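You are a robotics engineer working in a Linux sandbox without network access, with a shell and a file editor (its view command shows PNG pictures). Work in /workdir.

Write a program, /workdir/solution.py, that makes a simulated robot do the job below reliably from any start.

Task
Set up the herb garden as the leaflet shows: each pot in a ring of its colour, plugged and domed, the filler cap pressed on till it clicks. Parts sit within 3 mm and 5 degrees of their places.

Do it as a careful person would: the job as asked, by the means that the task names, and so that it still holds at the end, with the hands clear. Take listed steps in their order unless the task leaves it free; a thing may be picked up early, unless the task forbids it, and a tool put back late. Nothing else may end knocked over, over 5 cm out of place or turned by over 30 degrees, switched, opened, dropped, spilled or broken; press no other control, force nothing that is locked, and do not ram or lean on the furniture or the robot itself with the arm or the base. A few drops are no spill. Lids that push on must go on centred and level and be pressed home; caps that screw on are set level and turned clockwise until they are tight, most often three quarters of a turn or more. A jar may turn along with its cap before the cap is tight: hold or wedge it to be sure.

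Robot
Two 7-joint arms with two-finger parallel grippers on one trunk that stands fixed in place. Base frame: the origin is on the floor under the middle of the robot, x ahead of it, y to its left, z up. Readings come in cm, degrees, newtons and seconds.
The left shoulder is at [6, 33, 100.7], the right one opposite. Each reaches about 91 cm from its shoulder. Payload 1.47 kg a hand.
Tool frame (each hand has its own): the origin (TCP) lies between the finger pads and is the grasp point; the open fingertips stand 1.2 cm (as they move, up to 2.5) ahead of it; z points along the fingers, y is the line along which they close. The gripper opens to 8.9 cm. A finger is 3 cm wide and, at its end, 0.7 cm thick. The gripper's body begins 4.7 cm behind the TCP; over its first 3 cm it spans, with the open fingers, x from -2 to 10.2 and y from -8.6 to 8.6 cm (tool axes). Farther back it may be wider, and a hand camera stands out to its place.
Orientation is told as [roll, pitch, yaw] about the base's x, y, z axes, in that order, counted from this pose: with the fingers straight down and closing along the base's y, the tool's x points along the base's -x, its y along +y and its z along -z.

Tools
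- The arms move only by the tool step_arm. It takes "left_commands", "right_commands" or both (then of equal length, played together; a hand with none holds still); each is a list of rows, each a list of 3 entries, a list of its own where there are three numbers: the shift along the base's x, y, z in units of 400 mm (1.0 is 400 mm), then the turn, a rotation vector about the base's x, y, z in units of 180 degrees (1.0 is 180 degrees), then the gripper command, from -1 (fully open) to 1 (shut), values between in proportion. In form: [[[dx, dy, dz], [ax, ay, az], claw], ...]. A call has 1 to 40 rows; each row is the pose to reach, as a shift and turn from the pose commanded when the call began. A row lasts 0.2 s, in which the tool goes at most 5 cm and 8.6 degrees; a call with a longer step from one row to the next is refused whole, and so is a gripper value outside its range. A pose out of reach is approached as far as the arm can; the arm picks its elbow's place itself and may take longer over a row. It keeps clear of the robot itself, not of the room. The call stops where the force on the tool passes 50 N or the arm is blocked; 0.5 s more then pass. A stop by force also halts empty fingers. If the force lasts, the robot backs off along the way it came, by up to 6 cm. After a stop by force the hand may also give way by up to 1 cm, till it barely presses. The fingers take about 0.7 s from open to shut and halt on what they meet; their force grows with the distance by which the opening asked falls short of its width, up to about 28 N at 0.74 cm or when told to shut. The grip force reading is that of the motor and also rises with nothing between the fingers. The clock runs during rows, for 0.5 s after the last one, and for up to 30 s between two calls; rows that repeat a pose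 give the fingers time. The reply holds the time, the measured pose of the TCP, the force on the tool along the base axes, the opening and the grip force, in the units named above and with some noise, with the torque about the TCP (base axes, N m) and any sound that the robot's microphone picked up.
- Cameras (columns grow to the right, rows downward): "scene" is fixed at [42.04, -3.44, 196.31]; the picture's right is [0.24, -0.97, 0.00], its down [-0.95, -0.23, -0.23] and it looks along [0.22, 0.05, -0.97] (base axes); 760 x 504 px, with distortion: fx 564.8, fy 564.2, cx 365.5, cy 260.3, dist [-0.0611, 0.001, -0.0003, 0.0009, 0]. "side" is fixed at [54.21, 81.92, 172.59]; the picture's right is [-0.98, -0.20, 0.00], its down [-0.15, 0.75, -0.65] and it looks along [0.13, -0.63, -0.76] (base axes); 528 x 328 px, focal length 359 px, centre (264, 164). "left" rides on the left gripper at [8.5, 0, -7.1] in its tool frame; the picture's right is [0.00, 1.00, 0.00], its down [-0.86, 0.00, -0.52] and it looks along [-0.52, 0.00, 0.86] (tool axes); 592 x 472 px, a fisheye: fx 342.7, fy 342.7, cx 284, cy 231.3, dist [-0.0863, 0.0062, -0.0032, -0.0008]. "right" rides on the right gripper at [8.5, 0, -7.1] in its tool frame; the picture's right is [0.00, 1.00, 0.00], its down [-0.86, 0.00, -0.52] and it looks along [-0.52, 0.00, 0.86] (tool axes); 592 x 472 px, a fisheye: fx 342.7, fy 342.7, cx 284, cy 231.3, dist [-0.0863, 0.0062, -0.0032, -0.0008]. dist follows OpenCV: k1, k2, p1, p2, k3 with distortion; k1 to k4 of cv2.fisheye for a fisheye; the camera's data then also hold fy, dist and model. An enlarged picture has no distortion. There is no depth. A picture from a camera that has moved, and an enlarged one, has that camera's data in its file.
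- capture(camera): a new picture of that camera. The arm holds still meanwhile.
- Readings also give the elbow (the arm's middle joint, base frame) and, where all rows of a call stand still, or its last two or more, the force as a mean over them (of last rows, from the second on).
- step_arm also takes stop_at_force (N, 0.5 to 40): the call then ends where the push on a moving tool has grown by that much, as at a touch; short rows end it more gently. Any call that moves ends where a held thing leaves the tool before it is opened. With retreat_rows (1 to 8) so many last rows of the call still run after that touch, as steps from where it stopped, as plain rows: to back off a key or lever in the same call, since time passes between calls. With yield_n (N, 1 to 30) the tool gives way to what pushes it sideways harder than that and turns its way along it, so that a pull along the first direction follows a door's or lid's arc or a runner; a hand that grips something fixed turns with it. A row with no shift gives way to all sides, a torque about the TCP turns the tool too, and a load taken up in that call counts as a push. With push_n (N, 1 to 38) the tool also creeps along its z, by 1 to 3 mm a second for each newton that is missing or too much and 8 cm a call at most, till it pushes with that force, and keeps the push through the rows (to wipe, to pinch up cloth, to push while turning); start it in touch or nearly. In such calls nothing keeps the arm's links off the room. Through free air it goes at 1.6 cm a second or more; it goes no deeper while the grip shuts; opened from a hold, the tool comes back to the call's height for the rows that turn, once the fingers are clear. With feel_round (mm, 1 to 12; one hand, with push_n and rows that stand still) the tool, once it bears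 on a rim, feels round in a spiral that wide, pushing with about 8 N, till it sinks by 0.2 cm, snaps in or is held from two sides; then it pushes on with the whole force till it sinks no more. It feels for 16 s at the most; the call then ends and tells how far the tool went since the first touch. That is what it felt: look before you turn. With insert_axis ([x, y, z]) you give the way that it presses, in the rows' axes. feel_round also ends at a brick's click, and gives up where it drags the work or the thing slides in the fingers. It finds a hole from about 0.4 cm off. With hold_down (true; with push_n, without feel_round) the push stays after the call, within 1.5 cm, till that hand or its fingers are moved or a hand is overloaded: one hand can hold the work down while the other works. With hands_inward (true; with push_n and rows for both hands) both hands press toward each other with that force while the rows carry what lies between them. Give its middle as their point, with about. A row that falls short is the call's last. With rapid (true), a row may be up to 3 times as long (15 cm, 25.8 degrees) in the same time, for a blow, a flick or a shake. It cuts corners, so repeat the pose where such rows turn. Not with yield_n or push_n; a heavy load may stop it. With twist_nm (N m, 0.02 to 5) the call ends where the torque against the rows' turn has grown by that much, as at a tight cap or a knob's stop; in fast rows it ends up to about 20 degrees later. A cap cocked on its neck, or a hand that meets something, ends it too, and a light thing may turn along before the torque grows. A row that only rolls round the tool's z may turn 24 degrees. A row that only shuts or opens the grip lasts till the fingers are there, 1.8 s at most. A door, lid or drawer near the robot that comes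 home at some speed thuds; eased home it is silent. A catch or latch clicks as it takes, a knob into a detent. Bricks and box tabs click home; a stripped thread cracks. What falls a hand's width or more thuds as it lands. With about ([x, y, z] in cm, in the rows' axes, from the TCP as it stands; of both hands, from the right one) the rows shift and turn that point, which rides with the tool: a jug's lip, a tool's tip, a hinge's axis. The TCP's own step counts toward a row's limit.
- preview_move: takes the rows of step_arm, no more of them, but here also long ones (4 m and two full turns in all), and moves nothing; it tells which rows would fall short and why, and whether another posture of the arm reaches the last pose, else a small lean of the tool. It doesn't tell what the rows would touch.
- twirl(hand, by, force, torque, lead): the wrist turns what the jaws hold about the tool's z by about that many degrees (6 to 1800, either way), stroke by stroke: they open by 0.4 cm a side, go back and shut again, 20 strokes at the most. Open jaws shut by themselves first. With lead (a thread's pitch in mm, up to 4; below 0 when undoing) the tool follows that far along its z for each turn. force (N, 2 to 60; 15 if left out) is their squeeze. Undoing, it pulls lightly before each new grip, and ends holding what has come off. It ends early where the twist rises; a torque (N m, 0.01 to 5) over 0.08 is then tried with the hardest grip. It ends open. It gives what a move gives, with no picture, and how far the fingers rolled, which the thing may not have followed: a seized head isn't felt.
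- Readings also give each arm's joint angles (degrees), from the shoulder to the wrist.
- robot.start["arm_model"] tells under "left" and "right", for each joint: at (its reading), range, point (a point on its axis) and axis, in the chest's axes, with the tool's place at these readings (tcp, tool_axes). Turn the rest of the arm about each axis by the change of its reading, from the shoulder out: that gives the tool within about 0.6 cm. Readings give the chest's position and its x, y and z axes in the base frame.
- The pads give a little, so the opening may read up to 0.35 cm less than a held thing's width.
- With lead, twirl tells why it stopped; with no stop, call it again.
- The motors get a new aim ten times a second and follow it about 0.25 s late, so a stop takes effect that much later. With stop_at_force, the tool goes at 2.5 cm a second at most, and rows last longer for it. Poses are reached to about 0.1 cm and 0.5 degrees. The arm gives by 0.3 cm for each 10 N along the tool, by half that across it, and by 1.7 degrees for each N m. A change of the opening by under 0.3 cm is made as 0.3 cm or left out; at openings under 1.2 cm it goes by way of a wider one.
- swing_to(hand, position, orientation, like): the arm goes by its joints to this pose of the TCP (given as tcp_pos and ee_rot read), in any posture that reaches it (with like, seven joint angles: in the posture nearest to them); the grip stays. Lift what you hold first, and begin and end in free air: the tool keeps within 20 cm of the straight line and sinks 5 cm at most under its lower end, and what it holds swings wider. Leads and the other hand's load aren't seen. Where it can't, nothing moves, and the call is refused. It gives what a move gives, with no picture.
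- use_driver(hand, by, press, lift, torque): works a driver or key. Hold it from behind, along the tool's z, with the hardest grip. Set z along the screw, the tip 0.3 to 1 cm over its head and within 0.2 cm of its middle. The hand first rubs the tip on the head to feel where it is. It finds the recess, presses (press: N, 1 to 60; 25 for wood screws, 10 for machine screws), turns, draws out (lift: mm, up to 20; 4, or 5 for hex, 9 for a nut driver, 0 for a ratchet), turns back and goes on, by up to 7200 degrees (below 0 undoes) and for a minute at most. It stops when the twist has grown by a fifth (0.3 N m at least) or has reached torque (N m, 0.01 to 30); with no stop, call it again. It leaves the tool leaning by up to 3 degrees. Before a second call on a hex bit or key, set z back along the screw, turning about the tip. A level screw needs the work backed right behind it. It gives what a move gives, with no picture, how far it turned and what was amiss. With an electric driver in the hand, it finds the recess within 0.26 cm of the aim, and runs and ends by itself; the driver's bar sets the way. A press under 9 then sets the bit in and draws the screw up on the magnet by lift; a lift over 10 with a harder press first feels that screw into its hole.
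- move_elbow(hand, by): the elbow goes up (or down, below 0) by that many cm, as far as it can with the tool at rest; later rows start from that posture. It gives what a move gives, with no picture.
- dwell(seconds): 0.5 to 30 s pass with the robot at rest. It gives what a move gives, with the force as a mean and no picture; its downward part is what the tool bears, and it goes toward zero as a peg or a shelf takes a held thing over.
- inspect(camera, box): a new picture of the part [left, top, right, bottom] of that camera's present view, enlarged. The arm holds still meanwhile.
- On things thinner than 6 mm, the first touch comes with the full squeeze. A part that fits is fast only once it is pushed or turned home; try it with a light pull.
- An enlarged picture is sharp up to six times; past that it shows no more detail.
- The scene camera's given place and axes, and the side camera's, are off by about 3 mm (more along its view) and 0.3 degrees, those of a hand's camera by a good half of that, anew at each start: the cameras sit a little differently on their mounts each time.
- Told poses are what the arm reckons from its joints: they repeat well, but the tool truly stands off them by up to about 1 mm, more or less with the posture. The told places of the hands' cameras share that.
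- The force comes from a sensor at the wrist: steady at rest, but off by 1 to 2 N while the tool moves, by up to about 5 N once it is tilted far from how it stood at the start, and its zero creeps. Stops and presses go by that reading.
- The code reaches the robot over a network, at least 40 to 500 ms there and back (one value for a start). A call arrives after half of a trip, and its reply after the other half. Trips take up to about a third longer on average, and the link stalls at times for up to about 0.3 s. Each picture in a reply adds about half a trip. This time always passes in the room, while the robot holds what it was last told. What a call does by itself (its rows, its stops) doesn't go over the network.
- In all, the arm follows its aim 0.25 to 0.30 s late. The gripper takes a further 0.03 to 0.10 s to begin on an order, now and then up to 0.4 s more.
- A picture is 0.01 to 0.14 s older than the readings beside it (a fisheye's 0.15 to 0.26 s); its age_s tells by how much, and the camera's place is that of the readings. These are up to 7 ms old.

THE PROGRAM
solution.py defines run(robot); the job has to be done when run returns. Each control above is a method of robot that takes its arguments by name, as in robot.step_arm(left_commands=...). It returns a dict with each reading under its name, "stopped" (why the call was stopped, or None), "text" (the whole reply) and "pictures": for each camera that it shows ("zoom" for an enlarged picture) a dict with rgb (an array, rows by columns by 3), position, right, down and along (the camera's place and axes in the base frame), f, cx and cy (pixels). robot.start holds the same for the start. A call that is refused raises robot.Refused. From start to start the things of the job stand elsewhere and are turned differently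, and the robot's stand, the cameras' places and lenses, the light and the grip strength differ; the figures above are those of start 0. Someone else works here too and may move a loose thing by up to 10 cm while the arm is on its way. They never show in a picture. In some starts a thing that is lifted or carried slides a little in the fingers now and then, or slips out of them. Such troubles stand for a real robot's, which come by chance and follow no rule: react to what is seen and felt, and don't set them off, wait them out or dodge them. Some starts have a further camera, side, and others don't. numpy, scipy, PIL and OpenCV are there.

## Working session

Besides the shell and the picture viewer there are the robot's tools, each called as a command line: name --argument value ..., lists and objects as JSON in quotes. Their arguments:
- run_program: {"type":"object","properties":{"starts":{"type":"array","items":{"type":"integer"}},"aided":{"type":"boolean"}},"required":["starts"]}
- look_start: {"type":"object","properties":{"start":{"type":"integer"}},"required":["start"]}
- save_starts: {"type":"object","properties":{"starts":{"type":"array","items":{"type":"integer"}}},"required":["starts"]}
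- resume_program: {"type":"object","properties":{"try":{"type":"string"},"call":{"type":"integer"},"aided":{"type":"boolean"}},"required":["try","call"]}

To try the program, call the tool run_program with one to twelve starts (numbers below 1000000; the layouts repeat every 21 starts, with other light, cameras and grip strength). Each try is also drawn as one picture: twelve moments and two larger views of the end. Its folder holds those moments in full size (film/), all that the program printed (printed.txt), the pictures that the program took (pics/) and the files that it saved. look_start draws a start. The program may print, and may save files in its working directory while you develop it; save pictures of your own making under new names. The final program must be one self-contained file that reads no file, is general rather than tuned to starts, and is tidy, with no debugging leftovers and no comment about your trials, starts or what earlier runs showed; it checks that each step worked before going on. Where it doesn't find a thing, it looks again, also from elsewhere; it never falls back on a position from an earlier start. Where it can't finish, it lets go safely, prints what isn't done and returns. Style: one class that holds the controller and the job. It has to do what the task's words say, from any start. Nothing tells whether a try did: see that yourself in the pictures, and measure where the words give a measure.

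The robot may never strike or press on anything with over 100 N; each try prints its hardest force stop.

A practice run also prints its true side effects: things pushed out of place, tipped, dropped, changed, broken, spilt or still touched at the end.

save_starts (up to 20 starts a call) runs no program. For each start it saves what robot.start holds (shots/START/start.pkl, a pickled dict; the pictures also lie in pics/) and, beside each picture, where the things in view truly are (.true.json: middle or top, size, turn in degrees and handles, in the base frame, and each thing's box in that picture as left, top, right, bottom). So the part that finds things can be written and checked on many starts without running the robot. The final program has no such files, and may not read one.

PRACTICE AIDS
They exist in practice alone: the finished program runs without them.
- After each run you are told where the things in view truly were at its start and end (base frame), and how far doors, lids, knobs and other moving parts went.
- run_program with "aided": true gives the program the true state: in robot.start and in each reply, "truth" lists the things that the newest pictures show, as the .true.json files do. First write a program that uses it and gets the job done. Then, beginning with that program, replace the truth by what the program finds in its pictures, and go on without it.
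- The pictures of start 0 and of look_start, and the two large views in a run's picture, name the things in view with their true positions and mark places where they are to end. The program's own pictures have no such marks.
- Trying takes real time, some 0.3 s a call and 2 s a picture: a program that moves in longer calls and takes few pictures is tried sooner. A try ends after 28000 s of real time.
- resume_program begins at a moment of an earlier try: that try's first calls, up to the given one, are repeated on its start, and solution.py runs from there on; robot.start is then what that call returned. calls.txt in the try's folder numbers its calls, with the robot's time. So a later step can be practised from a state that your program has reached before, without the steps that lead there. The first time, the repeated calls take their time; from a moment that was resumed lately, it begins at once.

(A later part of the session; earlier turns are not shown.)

```bash
cd /workdir; ls; ls dev runs | head -100; wc dev/sol.py; sed -n 1,330p dev/sol.py
```

```text
__pycache__
dev
pics
runs
shots
solution.py
start0
v
dev:
a1.py
a10.py
a11.py
a12.py
a13.py
a14.py
a15.py
a16.py
a2.py
a3.py
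a4.py
a5.py
a6.py
a7.py
a8.py
a9.py
after.sh
aided.py
aided2.py
base.py
build.py
c.sh
data.py
dbg.py
g1.py
g2.py
harness.py
kin.py
mk_x.py
p1.py
r.sh
s1.py
s2.py
s3.py
sheet.py
show.py
sol.py
sol_v1.py
sol_v2.py
t1.py
t2.py
t3.py
t4.py
t5.py
t6.py
u.py
vis.py
x_cap.py
x_drop.py
x_press.py

runs:
002_start2
004_start10
005_start2
006_start2
007_start10
007_start14
007_start15
007_start17
007_start18
007_start7
007_start8
007_start9
008_start10
008_start2
009_start0
009_start1
009_start3
009_start4
009_start5
009_start6
009_start7
009_start8
010_start10
010_start2
011_start2
012_start2
013_start2
014_start10
014_start2
014_start5
014_start8
015_start10
015_start17
015_start5
015_start6
015_start7
015_start9
016_start0
016_start1
016_start11
016_start12
016_start15
016_start3
016_start4
016_start9
017_start0
017_start1
 1199  7456 63270 dev/sol.py
"""Sets up the herb garden: deck, pots, plugs, domes and filler cap, in the leaflet's order.

The fixed camera tells roughly where things are. A hand's camera then measures each thing just before it is
taken, once more in the fingers, and after it is let go. Lengths are in cm, angles in degrees, forces in N.
"""
from collections import Counter
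from itertools import product
from types import SimpleNamespace as Record

import cv2
import numpy as np
from scipy.spatial.transform import Rotation

UP = np.array([0.0, 0.0, 1.0])
LEVEL = np.eye(3)


# ---------------------------------------------------------------- geometry

def turn(vector):
    """Rotation matrix of a rotation vector."""
    return Rotation.from_rotvec(vector, degrees=True).as_matrix()


def turn_between(start, end):
    """Rotation vector that takes one set of axes to another."""
    return Rotation.from_matrix(end @ start.T).as_rotvec(degrees=True)


def heading(azimuth):
    return np.array([np.cos(np.radians(azimuth)), np.sin(np.radians(azimuth)), 0.0])


def angle_of(cosine):
    return np.degrees(np.arccos(np.clip(cosine, -1, 1)))


def lean_of(frame):
    return angle_of(frame.axes[2, 2])


def upright(frame):
    return bool(lean_of(frame) < 6)


def leaning(azimuth, lean):
    """Axes of a thing whose top leans toward the azimuth."""
    return turn(azimuth * UP) @ turn([0, lean, 0])


def apart(a, b):
    """Distance of two places as seen from above."""
    return float(np.hypot(a[0] - b[0], a[1] - b[1]))


def pose(place, axes=LEVEL):
    """A frame: its origin and a matrix whose columns are its axes."""
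    return Record(place=np.array(place, float), axes=axes)


def placed(frame, points):
    """Points given in a frame, as they lie outside it."""
    return frame.place + np.asarray(points, float) @ frame.axes.T


def nested(frame, inner):
    return pose(placed(frame, inner.place), frame.axes @ inner.axes)


def inverse(frame):
    return pose(-frame.place @ frame.axes, frame.axes.T)


def raised(frame, height):
    return pose(frame.place + height * UP, frame.axes)


def circle(radius, height, at=(0.0, 0.0), count=40):
    a = np.arange(count) * 2 * np.pi / count
    return np.c_[at[0] + radius * np.cos(a), at[1] + radius * np.sin(a), np.full(count, height)]


def lathe(*profile):
    """Points of a convex body of revolution, from (radius, height) pairs."""
    return np.vstack([circle(radius, height) for radius, height in profile])


def lattice(xs, ys, zs):
    return np.stack(np.meshgrid(xs, ys, zs, indexing="ij"), -1).reshape(-1, 3).astype(float)


def block(xs, ys, zs, step):
    """Points that fill a box, at most a step apart."""
    return lattice(*(np.linspace(a, b, int(abs(b - a) / step) + 2) for a, b in (xs, ys, zs)))


# ---------------------------------------------------------------- the kit

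COLOURS = {  # hue from, hue to, saturation from, saturation to
    "green": (85, 165, 0.38, 1.0), "yellow": (34, 62, 0.58, 1.0), "purple": (250, 340, 0.2, 1.0),
    "blue": (185, 240, 0.25, 1.0), "brown": (5, 38, 0.22, 0.68), "sage": (60, 130, 0.15, 0.5),
    "pale": (0, 360, 0.0, 0.45),
}
POT_COLOURS = ("green", "yellow", "purple")
WHITE = np.array([1.09, 1.0, 0.9])  # in the room's warm light

TABLE_HEIGHT = 76.0
TRAY_FLOOR = 0.4
DECK_ON_RAILS = 2.2
DECK_ON_TANK = 5.0

# The deck's frame lies at the foot of its knob, x toward the back row and y away from the filler.
# The tank's frame is that of a deck that sits in it. The frame of a round part lies in the middle of its foot.
RINGS = lattice([3.9, -3.9], [11.25, 3.75, -3.75], [0])[[0, 3, 1, 4, 2, 5]]
NECK = np.array([-4.0, -9.0, 0.0])
DECK_CORNER = np.array([-7.75, -11.25, -0.6])

# A shape has convex bodies, whose outline shows; marks, which are loops of points with the kind of line that they
# show as and the elevations that they show from; points inside its paint; and the size of the finest detail
# (grain) that a search has to heed.
ABOVE, BELOW = (17, 90), (-90, -17)
SHAPES = {
    "tank": Record(
        bodies=[np.vstack([circle(0.5, at[2], at, 16) for at in lattice([-7.72, 7.72], [-11.22, 14.72], [0.25, -5])])],
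        marks=[],
        paint=lattice([-5, 0, 5], np.linspace(-8, 12, 5), [-0.5]),
        outline="green", count=120, colours=("sage",), grain=0.25, middle=(0, 1.75, 0), radius=15.0),
    "deck": Record(
        bodies=[],
        marks=[(circle(3.0, 0, at), "tinted", ABOVE) for at in RINGS],
        paint=np.vstack([circle(2.6, 0, at, 6) for at in RINGS]),
        outline="edge", count=0, colours=POT_COLOURS, grain=0.25, middle=(0, 1.75, 0), radius=15.0),
    "pot": Record(
        bodies=[lathe((1.7, 0), (2.0, 2.8)), lathe((2.585, 2.8), (2.585, 3.1)), lathe((2.12, 3.1), (2.12, 4.3))],
        marks=[(circle(2.12, 4.3), "edge", ABOVE), (circle(1.83, 4.3), "edge", ABOVE), (circle(1.7, 0), "edge", BELOW)],
        paint=np.vstack([circle(1.98, 4.2, count=8), circle(2.3, 3.0, count=8)]),
        outline="edge", count=48, colours=POT_COLOURS, grain=0.12, middle=(0, 0, 2.5), radius=2.6),
    "plug": Record(
        bodies=[lathe((1.305, 0), (1.63, 2.6), (1.63, 5.1))],
        marks=[(circle(1.63, 5.1, count=24), "edge", ABOVE), (circle(0.29, 5.1, count=16), "dark", ABOVE),
               (circle(1.305, 0, count=24), "edge", BELOW)],
        paint=np.vstack([circle(1.2, 4.7, count=8), circle(0.9, 0.8, count=6)]),
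        outline="edge", count=56, colours=("brown",), grain=0.12, middle=(0, 0, 2.6), radius=1.65),
    "dome": Record(
        bodies=[lathe((2.57, 0), (2.53, 3.0), (2.35, 3.6), (1.8, 4.15), (0.9, 4.5))],
        marks=[(circle(0.29, 4.51, count=24), "dark", ABOVE), (circle(0.29, 4.4, count=24), "dark", BELOW),
               (circle(2.567, 0.25, count=48), "bright", (30, 90)), (circle(2.567, 0.25, count=48), "bright", (-90, -30)),
               (circle(2.6, 0, count=24), "edge", (-30, 30)), (circle(2.6, 0.3, count=24), "edge", (-30, 30))],
        paint=np.vstack([circle(1.8, 0.5, count=8), circle(1.8, 3.0, count=8)]),
        outline="edge", count=40, colours=("pale",), grain=0.08, middle=(0, 0, 2.2), radius=2.6),
    "cap": Record(
        bodies=[lathe((1.53, 0), (1.53, 1.8))],
        marks=[(circle(1.53, 1.8, count=24), "edge", ABOVE), (circle(1.53, 0, count=24), "edge", BELOW),
               (circle(1.14, 0.05, count=48), "dark", BELOW)],
        paint=np.vstack([circle(1.3, 1.6, count=8), circle(1.3, 0.3, count=8)]),
        outline="edge", count=56, colours=("blue",), grain=0.12, middle=(0, 0, 0.9), radius=1.55),
}
SHAPES["garden"] = Record(**dict(vars(SHAPES["tank"]), marks=SHAPES["deck"].marks, paint=SHAPES["deck"].paint, colours=POT_COLOURS))

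# What is sure to show of a seated part.
TOPS = {kind: Record(bodies=[], middle=SHAPES[kind].middle, marks=[mark for mark in SHAPES[kind].marks if mark[2] == ABOVE])
        for kind in ("pot", "plug", "dome", "cap")}

# How an upright part is taken: its width there, the height that the pads go down to and by how much a tray's rim
# may stop them short of it, how far their corner may stand back from its axis, and the room left on the way down.
# A fallen part is taken at one of its waists (a width and a height each) or, if they are flat, by its ends.
GRIPS = {
    "deck": Record(width=2.1, limit=0.7, slack=0.5, setbacks=(0.7,), room=1.5, waists=[(2.1, 1.6)], ends=[]),
    "pot": Record(width=4.25, limit=3.35, slack=0.4, setbacks=(0.0,), room=1.5, waists=[(5.17, 2.95)], ends=[4.3]),
    "plug": Record(width=3.26, limit=4.1, slack=0.4, setbacks=(0.0,), room=1.5, waists=[(3.26, 3.0), (3.26, 3.8)], ends=[5.1]),
    "dome": Record(width=5.06, limit=1.45, slack=0.5, setbacks=(0.2, 0.8), room=1.5, waists=[(5.08, 1.6), (5.08, 2.5)], ends=[]),
    "cap": Record(width=3.06, limit=0.45, slack=0.85, setbacks=(0.0, 0.5), room=0.7, waists=[(3.06, 0.5), (3.06, 1.3)], ends=[1.8]),
}

# The height of a seated part's foot over the deck, how far over that lies the rim that it has to pass, the play
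# that it has in that rim, and at how many places of the pattern below it is tried before looking again.
SEATS = {"pot": Record(foot=-2.8, rim=2.8, play=0.4, touches=1), "plug": Record(foot=-2.45, rim=3.95, play=0.4, touches=1),
         "dome": Record(foot=0.3, rim=1.2, play=0.25, touches=1), "cap": Record(foot=0.15, rim=0.65, play=0.1, touches=19)}
PATTERN = np.vstack([np.zeros(3), -circle(1, 0, count=6), -circle(1.9, 0, count=12)])

# The axes that a round part may come to rest with: on its foot, on its head, askew or on its side.
LYING = [LEVEL, leaning(0, 180)] + [leaning(azimuth, lean) for lean, step in ((22, 60), (45, 30), (76, 15), (90, 15))
                                    for azimuth in range(0, 360, step)]


def middle_of(thing):
    return placed(thing, SHAPES[thing.kind].middle)


def sort_of(thing):
    return thing.kind, thing.colour


def distinct(*lists):
    """The parts of some lists, without those that stand where an earlier one does."""
    kept = []
    for part in sum(lists, []):
        if all(apart(middle_of(part), middle_of(other)) > 2.5 for other in kept):
            kept.append(part)
    return kept


def surface_of(kind):
    """Points that span a thing, in its own frame."""
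    return np.vstack(SHAPES[kind].bodies or [lattice([-7.75, 7.75], [-11.25, 14.75], [-0.6, 0])])


def resting(kind, floor, axes):
    """Height and axes of a part that rests on a floor."""
    return floor - (surface_of(kind) @ axes[2]).min(), axes


# ---------------------------------------------------------------- seeing

def project(pic, points):
    """Pixels of points given in the base frame."""
    d = np.asarray(points, float) - pic["position"]
    x, y, z = d @ pic["right"], d @ pic["down"], d @ pic["along"]
    k = pic.get("dist")
    if k is not None and pic["model"] == "fisheye":
        r = np.hypot(x, y) + 1e-9
        t = np.minimum(np.arctan2(r, z), 1.45)
        s = t * (1 + k[0] * t**2 + k[1] * t**4 + k[2] * t**6 + k[3] * t**8) / r
        u, v = x * s, y * s
    else:
        u, v = x / np.maximum(z, 0.1), y / np.maximum(z, 0.1)
        if k is not None:
            q = np.minimum(u * u + v * v, 2.0)
            s = 1 + k[0] * q + k[1] * q**2 + k[4] * q**3
            u, v = (u * s + 2 * k[2] * u * v + k[3] * (q + 2 * u * u),
                    v * s + 2 * k[3] * u * v + k[2] * (q + 2 * v * v))
    return np.stack([pic["f"] * u + pic["cx"], pic.get("fy", pic["f"]) * v + pic["cy"]], -1)


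def scale_at(pic, place):
    """Pixels to a centimetre at a place."""
    return np.linalg.norm(project(pic, place + 0.1 * pic["down"]) - project(pic, place)) * 10


def sample(image, pixels):
    pixels = pixels.astype(np.float32)
    return cv2.remap(image, pixels[..., 0], pixels[..., 1], cv2.INTER_LINEAR)


def colour_gains(image, share):
    """Factors that take out a camera's colour cast, given that the palest share of an image shows white things."""
    pixels = image[image.max(2) < 250] + 1.0
    if len(pixels) < 100:
        return np.ones(3)
    white = pixels[pixels[:, 2] >= np.quantile(pixels[:, 2], 1 - share)]
    return WHITE / np.median(white / white[:, 1:2], 0)


def prepared(pic, gains):
    """The picture in its true colours, with a smoothed copy and a mask of where nothing is known to block the view."""
    rgb = (pic["rgb"] * gains).astype(np.float32)
    clear = np.zeros(rgb.shape[:2], np.float32)
    clear[4:-4, 4:-4] = 1
    return dict(pic, rgb=rgb, soft=cv2.GaussianBlur(rgb, (0, 0), 0.8), clear=clear, maps={})


def masked(pic, bodies):
    """The picture with what lies behind some convex bodies left out."""
    clear = pic["clear"].copy()
    for body in bodies:
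        cv2.fillConvexPoly(clear, cv2.convexHull(np.clip(project(pic, body), -9000, 9000).astype(np.int32)), 0)
    return dict(pic, clear=clear)


def colour_mask(pic, colours):
    hue, saturation, _ = cv2.split(cv2.cvtColor(pic["soft"], cv2.COLOR_RGB2HSV))
    return np.any([(hue >= a) & (hue <= b) & (saturation >= c) & (saturation <= d)
                   for a, b, c, d in (COLOURS[name] for name in colours)], 0).astype(np.float32)


def colour_share(pics, points, colour):
    """The share of the visible ones of some points that show in a colour."""
    clear = np.array([sample(pic["clear"], project(pic, points)[None]) for pic in pics])
    painted = np.array([sample(colour_mask(pic, [colour]), project(pic, points)[None]) for pic in pics])
    return float((painted * clear).sum() / max(clear.sum(), 1))


def contour(pic, shape, frame):
    """Points of a shape (in its own frame) that show as lines, their normals in the picture, and their kinds."""
    points, normals, kinds, hulls = [np.zeros((0, 3))], [np.zeros((0, 2))], [], []
    for body in shape.bodies:
        pixels = project(pic, placed(frame, body))
        order = cv2.convexHull(pixels.astype(np.float32), returnPoints=False)[:, 0]
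        hulls.append((body[order], pixels[order], np.roll(pixels[order], -1, 0) - pixels[order]))
    for i, (ring, _, sides) in enumerate(hulls):
        length = np.linalg.norm(sides, axis=1) + 1e-9
        ends = np.cumsum(length)
        at = (np.arange(shape.count) + 0.5) * ends[-1] / shape.count
        j = np.searchsorted(ends, at)
        share = ((at - ends[j]) / length[j] + 1)[:, None]
        own = ring[j] * (1 - share) + np.roll(ring, -1, 0)[j] * share
        pixels = project(pic, placed(frame, own))
        free = np.ones(shape.count, bool)
        for _, cover, edges in hulls[:i] + hulls[i + 1:]:
            free &= ((pixels[:, None] - cover) * edges[:, ::-1] * [1, -1]).sum(2).max(1) > 0
        points.append(own[free])
        normals.append((sides[j, ::-1] * [1, -1] / length[j, None])[free])
        kinds += [shape.outline] * free.sum()
    for loop, kind, (lowest, highest) in shape.marks:
        view = placed(inverse(frame), pic["position"]) - loop.mean(0)
        if lowest <= 90 - angle_of(view[2] / np.linalg.norm(view)) <= highest:
            pixels = project(pic, placed(frame, loop))
            along = np.roll(pixels, -1, 0) - np.roll(pixels, 1, 0)
            normal = along[:, ::-1] * [1, -1] / (np.linalg.norm(along, axis=1)[:, None] + 1e-9)
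            points.append(loop)
            normals.append(normal * np.sign((normal * (pixels - pixels.mean(0))).sum()))
            kinds += [kind] * len(loop)
    return np.vstack(points), np.vstack(normals), np.array(kinds)


def line_maps(rgb, shrink):
    """How clearly a shrunk image shows an edge (maps 0 to 7) or a bright line (8 to 15) in eight directions."""
    image = cv2.GaussianBlur(cv2.resize(rgb, None, fx=shrink, fy=shrink, interpolation=cv2.INTER_AREA), (0, 0), 0.7)
    grey = image.mean(2)
    level = cv2.blur(grey, (9, 9)) + 25
    tint = image - 0.65 * grey[..., None]
    dx, dy = (cv2.Sobel(tint, -1, i, 1 - i) / 8 for i in (1, 0))
    ways = circle(1, 0, count=16)[:8, :2].astype(np.float32)
    edges = np.array([np.linalg.norm(dx * c + dy * s, axis=2) for c, s in ways]) / level
    pixels = np.dstack(np.meshgrid(np.arange(grey.shape[1]), np.arange(grey.shape[0])))
    ridges = np.array([grey - np.maximum(sample(grey, pixels + way), sample(grey, pixels - way)) for way in 2 * ways]) / level
    maps = []
    for lines in (edges, ridges):
        floor = np.percentile(np.abs(lines), 40) + 0.001
        clean = np.maximum(lines - np.maximum(np.roll(lines, 4, 0), 0), 0)**2
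```

```bash
cd /workdir; sed -n 330,760p dev/sol.py
```

```text
        clean = np.maximum(lines - np.maximum(np.roll(lines, 4, 0), 0), 0)**2
        maps += [cv2.dilate(m, np.ones((2, 2), np.uint8)) for m in clean / (clean + (2.5 * floor)**2)]
    return np.array(maps, np.float32)


def new_lines(pic, shrink):
    """The line maps of a picture, less those of an earlier image of the same view if it has one."""
    if shrink not in pic["maps"]:
        earlier = line_maps(pic["earlier"], shrink) if pic.get("earlier") is not None else 0
        pic["maps"][shrink] = np.maximum(line_maps(pic["rgb"], shrink) - earlier, 0)
    return pic["maps"][shrink]


def search(pic, shape, colours, centre, half, stances):
    """Try a shape with its middle anywhere within half of a centre, in some stances (a height and axes each).

    Gives the promising frames with their scores, the best first."""
    shrink = min(1.0, round(1 / (shape.grain * scale_at(pic, centre)), 2))
    maps = new_lines(pic, shrink)
    size = maps.shape[:0:-1]
    clear, paint = (cv2.resize(m, size, interpolation=cv2.INTER_AREA) for m in (pic["clear"], colour_mask(pic, colours)))
    maps = np.concatenate([maps * clear + 0.3 * (1 - clear), [paint * clear + 0.4 * (1 - clear)]])

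    def read(points, layers, shifts):
        at, ahead, aside = (((project(pic, points + way) + 0.5) * shrink).astype(np.float32) for way in np.eye(3, k=-1))
        u, v = (np.clip((at[:, i] + shifts @ np.array([ahead - at, aside - at])[..., i]).astype(np.int32), 0, size[i] - 1)
                for i in (0, 1))
        return maps[layers, v, u].mean(1)

    cells = int(np.ceil(2 * half / min(25.0, np.linalg.norm(centre - pic["position"]) / 2.5)))
    middles = (np.arange(cells) + 0.5) * 2 * half / cells - half
    steps = np.arange(-half / cells, half / cells, 1.3 * shape.grain)
    grid = lattice(steps, steps, [0])[:, :2].astype(np.float32)
    tries = []
    for middle in centre + lattice(middles, middles, [0]):
        for height, axes in stances:
            frame = pose([*(middle - axes @ shape.middle)[:2], height], axes)
            own, normals, kinds = contour(pic, shape, frame)
            shifts = grid[read(placed(frame, shape.paint[::5]), 16, grid) > 0.3]
            if len(own) < 10 or not len(shifts):
                continue
            lines = placed(frame, own)
            layers = np.round(np.arctan2(normals[:, 1], normals[:, 0]) * 8 / np.pi).astype(int) % 8 + 8 * (kinds == "bright")
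            painted = read(placed(frame, shape.paint), 16, shifts)
            keep = np.argsort(-read(lines[::5], layers[::5], shifts) * painted)[:len(grid) // 25 + 30]
            shifts = shifts[keep]
            score = read(lines, layers, shifts) * painted[keep]
            while score.max() > 0.3:
                best = score.argmax()
                tries.append(Record(place=frame.place + [*shifts[best], 0], axes=axes, score=float(score[best])))
                score[np.linalg.norm(shifts - shifts[best], axis=1) < 2] = 0
    return sorted(tries, key=lambda frame: -frame.score)


def find_lines(pic, pixels, normals, kinds, scale, reach):
    """How far (cm) along each normal the picture shows the wanted kind of line, and how clearly."""
    step = max(0.6, scale * 0.012)
    span = max(1, round(max(1.0, scale * 0.03) / step))
    half = int(reach * scale / step) + 2 * span + 2
    offsets = np.arange(-half, half + 1) * step
    sideways = max(1.0, 0.05 * scale) * normals[:, None, ::-1] * [1, -1]
    path = pixels[:, None] + offsets[:, None] * normals[:, None]
    colour = sum(sample(pic["soft"], path + i * sideways) for i in (-1, 0, 1)) / 3
    grey = colour.mean(2)

    def rise(values):
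        return np.roll(values, -span, 1) - np.roll(values, span, 1)

    responses = {
        "edge": np.linalg.norm(rise(colour - 0.65 * grey[..., None]), axis=2),
        "dark": 0.6 * rise(grey),
        "tinted": rise(colour.min(2)),
        "green": -rise(colour[..., 1] - colour[..., 0]),
        "bright": grey - np.maximum(np.roll(grey, 2 * span, 1), np.roll(grey, -2 * span, 1)),
    }
    strength = sum(response * (kinds == kind)[:, None] for kind, response in responses.items())
    strength /= grey.mean(1, keepdims=True) + 25
    near = np.abs(offsets) <= reach * scale + step
    near[:2 * span + 1] = near[-2 * span - 1:] = False
    peak = (strength >= np.roll(strength, 1, 1)) & (strength > np.roll(strength, -1, 1)) & near
    best = (np.maximum(strength, 0) * peak * np.exp(-0.6 * (offsets / (reach * scale + step))**2)).argmax(1)
    row = np.arange(len(best))
    a, b, c = (strength[row, np.clip(best + i, 0, len(offsets) - 1)] for i in (-1, 0, 1))
    fine = np.clip(0.5 * (a - c) / np.minimum(a - 2 * b + c, -1e-9), -0.5, 0.5)
    return (offsets[best] + fine * step) / scale, np.maximum(b, 0) * peak[row, best]


def leeway(shift, rise, lean=0.0, spin=0.0, axes=LEVEL):
    """The ways in which a pose may well be off, as rows of a shift and a turn, told along the given axes."""
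    sizes = np.r_[np.broadcast_to(shift, 2), rise, np.broadcast_to(lean, 2), spin]
    return (np.kron(np.eye(2), axes.T) * sizes[:, None])[sizes > 0]


def fit(pics, shape, start, freedom, reach=0.35):
    """Fit a shape to the lines of some pictures, looking for them within an ever shorter reach.

    Gives its frame, with the share (match) and the number (support) of its visible lines that were found."""
    def frame_of(values):
        change = values @ freedom
        pivot = placed(start, shape.middle)
        return pose(pivot + change[:3] + turn(change[3:]) @ (start.place - pivot), turn(change[3:]) @ start.axes)

    state = np.zeros(len(freedom))
    for reach in np.geomspace(reach, 0.1, 3 + int(4 * reach)):
        now, *nearby = (frame_of(values) for values in state + 0.01 * np.eye(len(state) + 1, len(state), k=-1))
        found = []
        for pic in pics:
            own, normals, kinds = contour(pic, shape, now)
            pixels = project(pic, placed(now, own))
            seen = sample(pic["clear"], pixels[None])[0] > 0.99 if len(own) else np.zeros(0, bool)
            if seen.sum() >= max(10, 0.15 * len(own)):
                own, normals, kinds, pixels = own[seen], normals[seen], kinds[seen], pixels[seen]
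                scale = scale_at(pic, placed(now, own.mean(0)))
                slopes = [((project(pic, placed(frame, own)) - pixels) * normals).sum(1) * 100 / scale for frame in nearby]
                found.append(np.column_stack([*find_lines(pic, pixels, normals, kinds, scale, reach),
                                              np.maximum(np.where(kinds == "green", 0.06, 0.025), 0.4 / scale), *slopes]))
        if not found:
            return Record(place=start.place, axes=start.axes, match=0.0, support=0.0)
        found = np.vstack(found)
        offset, trust, noise, slopes = found[:, 0], np.clip((found[:, 1] - 0.015) / 0.05, 0, 1), found[:, 2], found[:, 3:]
        change = np.zeros(len(state))
        for width in np.geomspace(reach, max(noise.min(), reach / 4), 5):
            weighted = slopes.T * trust / (1 + ((offset - slopes @ change) / width)**2)**2 / (4 * noise)**2
            change = np.linalg.solve(weighted @ slopes + np.eye(len(state)), weighted @ offset - state)
        state = state + change
    hits = trust * (np.abs(offset - slopes @ change) < 2.2 * noise)
    return Record(**vars(frame_of(state)), match=float(hits.mean()), support=float(hits.sum()))


# ---------------------------------------------------------------- the robot

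SHOULDERS = {"left": np.array([6.0, 33.0, 100.7]), "right": np.array([6.0, -33.0, 100.7])}
FINGERS_DOWN = np.diag([-1.0, 1.0, -1.0])
WIDEST = 8.9
CAMERA = np.array([8.5, 0.0, -7.1])
SIGHT = np.array([-0.52, 0.0, 0.854])
SPINS = [pose([0, 0, 0], turn(spin * UP)) for spin in range(0, 360, 10)]


def tool_of(readings, hand):
    return pose(readings[hand + "_tcp_pos"],
                Rotation.from_euler("xyz", readings[hand + "_ee_rot"], degrees=True).as_matrix() @ FINGERS_DOWN)


def tool_axes(azimuth, tilt):
    """Tool axes with the fingers tilted from straight down toward the azimuth, and the camera on that side."""
    return leaning(azimuth, -tilt) @ np.diag([1.0, -1.0, -1.0])


def bearing(hand, place):
    """Azimuth of a place as seen from the shoulder."""
    x, y, _ = place - SHOULDERS[hand]
    return np.degrees(np.arctan2(y, x))


def station(hand, azimuth):
    """A tool pose close to the robot, high up and short of the table."""
    return pose(SHOULDERS[hand] + 41 * heading(azimuth) + 7 * UP, tool_axes(azimuth, 30))


def in_reach(hand, tool):
    x, y, z = placed(inverse(tool), SHOULDERS[hand])
    return np.hypot(z + 24.7, np.hypot(x, y) - 7.6) < 64.0


def strain(hand, tool):
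    """How awkward a tool pose is for the arm; infinite if it can't work there."""
    if tool.axes[2, 2] > -0.3 or not (in_reach(hand, tool) and in_reach(hand, raised(tool, 9))):
        return np.inf
    swivel = angle_of(tool.axes[:, 1] @ heading(bearing(hand, tool.place) - 90))
    return 0.01 * swivel if swivel < 150 else np.inf


def fingertip(width):
    """How far the fingers reach past the tool's origin at an opening."""
    return np.interp(width, [0.0, 3.2, 4.3, 5.2, 7.0, 8.9], [2.5, 2.35, 2.3, 2.15, 1.8, 1.2])


def finger_blocks(width):
    """Boxes of points round the fingers and their links, in the tool's frame."""
    tip, side = fingertip(width), width / 2
    finger = [block((-1.5, 1.5), (side, side + 0.73), (tip - 3.9, tip - 0.1), 0.8),
              block((-0.8, 0.8), (side + 0.73, side + 1.3), (tip - 3.9, tip - 0.8), 0.8),
              block((-1.0, 1.0), (side + 0.5, side + 1.9), (tip - 5.1, tip - 3.9), 1.5),
              block((-1.2, 1.2), (side + 1.9, side + 3.4), (tip - 6.5, tip - 5.3), 1.6),
              block((-1.2, 1.2), (side + 3.4, min(side + 4.8, 8.6)), (tip - 8.0, tip - 6.5), 1.6)]
    return finger + [points * [1, -1, 1] for points in finger]


def hand_points(width):
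    """Points of the fingers, the gripper's body, the wrist and the camera, in the tool's frame."""
    return np.vstack(finger_blocks(width) + [block((-2.0, 2.7), (-5.2, 5.2), (-7.0, -4.7), 2.4),
                                             block((-5.9, -3.3), (-3.0, 3.0), (-12.2, -8.2), 3.0),
                                             block((6.0, 11.0), (-2.5, 2.5), (-10.0, -6.0), 3.0)])


def open_fingers(width):
    """The exact shape of the wide open fingertips, in the tool's frame."""
    arc = np.linspace(0, np.pi / 2, 4)
    half = np.array([(side * (breadth - 0.3 + 0.3 * np.sin(a)), width / 2 + depth, z)
                     for depth, tip, breadth in ((0, 1.12, 1.446), (0.233, 1.229, 1.565), (0.726, 1.229, 1.565))
                     for side in (-1, 1) for a in arc for z in (tip - 0.3 + 0.3 * np.cos(a), tip - 3.9)])
    return Record(bodies=[half, half * [1, -1, 1]], outline="dark", count=120, marks=[], middle=(0, 0, 0))


def corner_grip(width, limit, tilt, setback):
    """Tool frame in a part's frame, with the fingers tilted from its axis and their lower corner at a height."""
    axes = tool_axes(0, tilt)
    return pose(np.array([-setback, 0, limit + 0.3]) - axes @ [-1.25, 0, fingertip(width) - 0.3], axes)


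def grips_for(part):
    """Yields the ways to hold a part as it stands or lies: a cost, a width and the tool's frame in the part's."""
    data = GRIPS[part.kind]
    if upright(part):
        for tilt, setback in product(range(20, 61, 5), data.setbacks):
            lead = 0.7 * (heading(tilt)[0] - heading(tilt)[1])
            yield 0.02 * abs(tilt - 30) + 0.3 * setback, data.width, corner_grip(data.width, data.limit, tilt, setback + lead)
    else:
        for tilt, (width, height), side in product(range(-150, 151, 10), data.waists, (-1.05, 0, 1.05)):
            axes = tool_axes(0, tilt)
            if not 70 < abs(tilt) < 110:
                yield 0.4 * abs(side), width, pose(height * UP - axes @ [side, 0, fingertip(width) - 0.45], axes)
        for length, roll in product(data.ends, (-90, 90)):
            axes = turn([roll, 0, 0])
            yield 1.0, length, pose(length / 2 * UP - axes @ [0, 0, fingertip(length) - 0.2], axes)


def clearance(points, posts):
    """Least distance of some points from some upright posts (rows of x, y, radius, top and the top's rounding)."""
    rounding = posts[:, 4]
    out = np.linalg.norm(points[:, None, :2] - posts[:, :2], axis=2) - posts[:, 2] + rounding
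    over = points[:, 2:] - posts[:, 3] + rounding
    return (np.hypot(np.maximum(out, 0), np.maximum(over, 0)) + np.minimum(np.maximum(out, over), 0) - rounding).min()


def post_of(thing):
    """The upright post that holds a round part."""
    points, middle = placed(thing, surface_of(thing.kind)), middle_of(thing)
    rounding = {"pot": 0.6, "dome": 1.4}.get(thing.kind, 0.0)
    return [*middle[:2], np.linalg.norm(points[:, :2] - middle[:2], axis=1).max(), points[:, 2].max(), rounding]


def row(start, end, share, width):
    """A row of step_arm that goes a share of the way between two tool poses."""
    return [(share * (end.place - start.place) / 40).tolist(), (share * turn_between(start.axes, end.axes) / 180).tolist(),
            float(np.clip(1 - 2 * width / WIDEST, -1, 1))]


class Gardener:
    """Works with one hand at a time, while the other waits aside. A step that fails raises RuntimeError."""

    def __init__(self, robot):
        self.robot = robot
        self.readings = robot.start
        self.hand = None
        self.aim = None
        self.width = WIDEST
        self.load = None
        self.camera_errors = {}
        self.gains = {}
        self.table = TABLE_HEIGHT
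        self.garden = None
        self.rails = None
        self.seats = []
        self.parts = []
        self.spots = []
        self.doubts = []
        self.misses = []
        self.earlier = {}
        self.unsure = False
        self.clicked = False

    # ------------------------------------------------------------ moving

    def tool(self):
        return tool_of(self.readings, self.hand)

    def opening(self):
        return self.readings[self.hand + "_width"]

    def send(self, rows, **options):
        self.readings = self.robot.step_arm(**{self.hand + "_commands": rows}, **options)
        self.clicked |= any(sound in (self.readings.get("heard") or "") for sound in ("click", "snap"))

    def move(self, target=None, width=None, step=4.5, guard=None):
        """Go straight to a tool pose. Tells whether a push of guard newtons stopped the tool on its way."""
        target = target or self.aim
        self.width = self.width if width is None else width
        count = int(max(np.linalg.norm(target.place - self.aim.place) / step,
                        np.linalg.norm(turn_between(self.aim.axes, target.axes)) / 8)) + 1
        self.send([row(self.aim, target, min(i / count, 1), self.width) for i in range(1, count + 2)],
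                  **({"stop_at_force": guard} if guard else {}))
        stopped = self.readings["stopped"]
        short = np.linalg.norm(self.tool().place - target.place) > 1.5
        self.aim = self.tool() if stopped or short else target
        if self.load and (self.opening() < self.load.width - 0.3 or "left the tool" in (stopped or "")):
            kind, self.load = self.load.part.kind, None
            raise RuntimeError(f"the {kind} slipped out of the fingers")
        if (stopped and not guard) or (short and not stopped):
            raise RuntimeError(f"the {self.hand} hand didn't get where it was sent")
        return bool(stopped)

    def route(self, start, end, load=None):
        """Tool poses that lead up, across and down from one to another, clear of what stands between them."""
        stops = [start, end]
        way = end.place[:2] - start.place[:2]
        if np.linalg.norm(turn_between(start.axes, end.axes)) > 80:
            halfway = (start.place + end.place) / 2
            stops.insert(1, pose(halfway, tool_axes(bearing(self.hand, halfway), 30)))
        points, top = hand_points(WIDEST if load is None else load.width), self.table + 12.5
        if load:
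            points = np.vstack([points, placed(load.hold, surface_of(load.part.kind))])
            posts = self.posts(without=load.part)
            along = np.clip((posts[:, :2] - start.place[:2]) @ way / (way @ way + 1e-9), 0, 1)
            gap = np.linalg.norm(posts[:, :2] - start.place[:2] - along[:, None] * way, axis=1) - posts[:, 2]
            top = posts[gap < (SHAPES[load.part.kind].radius + 4 if len(stops) == 2 else 15), 3].max() + 1.6
        hang = max(-(points @ (turn(share * turn_between(a.axes, b.axes)) @ a.axes)[2]).min()
                   for a, b in zip(stops, stops[1:]) for share in np.linspace(0, 1, 5))
        return [raised(stop, max(0, top + hang - stop.place[2])) for stop in stops] + [end]

    def travel(self, target, width=None):
        for i, stop in enumerate(self.route(self.aim, target, self.load)):
            if np.linalg.norm(stop.place - self.aim.place) > 0.2 or not np.allclose(stop.axes, self.aim.axes) or i == 1:
                self.move(stop, width if i else None)

    def swing(self, azimuth):
        """Go to a station by the joints, into the plain posture with the elbow up."""
        target = station(self.hand, azimuth)
        orientation = Rotation.from_matrix(target.axes @ FINGERS_DOWN).as_euler("xyz", degrees=True)
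        self.readings = self.robot.swing_to(hand=self.hand, position=target.place.tolist(), orientation=orientation.tolist(),
                                            like=[float(azimuth if self.hand == "right" else -azimuth), 20, 0, 110, 0, 30, 0])
        self.aim = self.tool() if self.readings["stopped"] else target

    def park(self):
        """Take the working hand out of the way and out of the fixed camera's view."""
        if self.hand:
            if apart(self.aim.place, SHOULDERS[self.hand]) > 42 and self.aim.place[2] < 100:
                self.travel(station(self.hand, bearing(self.hand, self.aim.place)), WIDEST)
            self.swing(46 if self.hand == "left" else -46)
            if self.hand not in self.camera_errors:
                self.calibrate()
            self.hand = None

    def use(self, hand, toward):
        """Make a hand the working one, and straighten its arm if it has wound itself up."""
        joints = self.readings[hand + "_joint angles"]
        if hand != self.hand or abs(joints[2]) > 65 or abs(joints[4]) > 85:
            self.park()
            self.hand, self.width = hand, WIDEST
            self.swing(bearing(hand, toward))

    # ------------------------------------------------------------ looking

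    def enlarge(self, camera, centre, half):
        """An enlarged picture of what lies within half of a centre."""
        first = self.robot.start["pictures"][camera]
        if camera in SHOULDERS:
            centre = placed(nested(tool_of(self.robot.start, camera), inverse(self.tool())), centre)
        corners = centre + lattice([-half, half], [-half, half], [0])[:, :2] @ [first["right"], first["down"]]
        pixels = np.clip(project(first, corners), 0, first["rgb"].shape[1::-1]).astype(int)
        box = pixels.min(0).tolist() + pixels.max(0).tolist()
        return prepared(self.robot.inspect(camera=camera, box=box)["pictures"]["zoom"], self.gains.get(camera, 1))

    def calibrate(self):
        """Learn the camera's colour cast from the gripper's white body, and how it sits on its mount from the fingers."""
        self.move(width=WIDEST)
        self.readings = self.robot.dwell(seconds=0.6)
        tool = self.tool()
        pic = self.enlarge(self.hand, tool.place, 6.0)
        self.gains.setdefault(self.hand, colour_gains(pic["rgb"][-len(pic["rgb"]) // 14:], 1.0))
        pic["clear"][int(project(pic, placed(tool, [0, 4.4, -0.9]))[1]):] = 0
        seen = fit([pic], open_fingers(self.opening()), tool, leeway(0.5, 0.5), 0.7)
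        if seen.match > 0.4:
            self.camera_errors[self.hand] = (tool.place - seen.place) @ tool.axes

    def look(self, centre, half):
        """A picture from the working hand once it has come to rest, with the hand itself left out."""
        self.readings = self.robot.dwell(seconds=0.6)
        pic, tool = self.enlarge(self.hand, centre, half), self.tool()
        pic["position"] = pic["position"] + tool.axes @ self.camera_errors.get(self.hand, np.zeros(3))
        body = lattice([2.8, -20], [-9, 9], [-4.6])
        return masked(pic, [placed(tool, points * [1.1, 1, 1] + [0, 0, 0.15]) for points in finger_blocks(self.opening() - 0.1) + [body]])

    def look_from(self, centre, half, distance, back=0.0, least_tilt=30):
        """Go to where the hand's camera is a distance from a centre, as nearly over it as can be, and look."""
        azimuth = bearing(self.hand, centre)
        for tilt in range(least_tilt, 76, 5):
            axes = tool_axes(azimuth, tilt)
            tool = pose(centre - axes @ (distance * SIGHT + CAMERA), axes)
            tool = raised(tool, max(0, self.table + 15 - tool.place[2]))
            if in_reach(self.hand, tool):
                self.travel(pose(tool.place - back * heading(azimuth), axes), WIDEST)
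                return self.look(centre, half)
        raise RuntimeError("the place to look at is out of reach")

    def nearest_hand(self, place):
        return min(SHOULDERS, key=lambda hand: apart(place, SHOULDERS[hand]) - 10 * (hand == self.hand))

    def look_twice(self, thing):
        """Pictures of a thing from two sides."""
        radius = SHAPES[thing.kind].radius
        return [self.look_from(middle_of(thing), 0.8 * radius + 5.5, 21 + radius, back) for back in (8, 0)]

    def overviews(self, big, by_hand):
        """Yields pictures that cover the table between them, each with the centre and half the width of its patch."""
        tiles = lattice([60, 84], np.arange(-54, 67, 24), [self.table + 2])
        if by_hand:
            for centre in tiles[np.argsort(tiles[:, 1], kind="stable")]:
                self.use("left" if centre[1] > 0 else "right", centre)
                yield self.look_from(centre, 30 if big else 17, 50, least_tilt=60), centre, 12
            return
        self.park()
        if big:
            pic = self.robot.capture(camera="scene")["pictures"]["scene"]
            yield prepared(pic, self.gains.setdefault("scene", colour_gains(pic["rgb"], 0.015))), tiles.mean(0), 60
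        else:
            for i, centre in enumerate(tiles):
                pic = self.enlarge("scene", centre, 17)
                yield dict(pic, earlier=self.earlier.setdefault(i, pic["rgb"])), centre, 12

    def identify(self, pics, thing, stances, freedom):
        """The frame near a thing's supposed place that some pictures bear out best."""
        shape = SHAPES[thing.kind]
        tries = search(pics[-1], shape, [thing.colour] if thing.colour else shape.colours, middle_of(thing), 3.5, stances)
        frames = [fit(pics, shape, frame, freedom, 0.6) for frame in tries[:min(2 * len(stances), 14)]]
        return max(frames, key=lambda frame: frame.support * frame.match * (20 + frame.axes[:, 2] @ thing.axes[:, 2]),
                   default=Record(place=thing.place, axes=thing.axes, match=0.0, support=0.0))

    def find_large(self, kind, heights, known=None):
        """Measure the tank, the deck or both in one: where it is thought to be, else where some camera finds it."""
```

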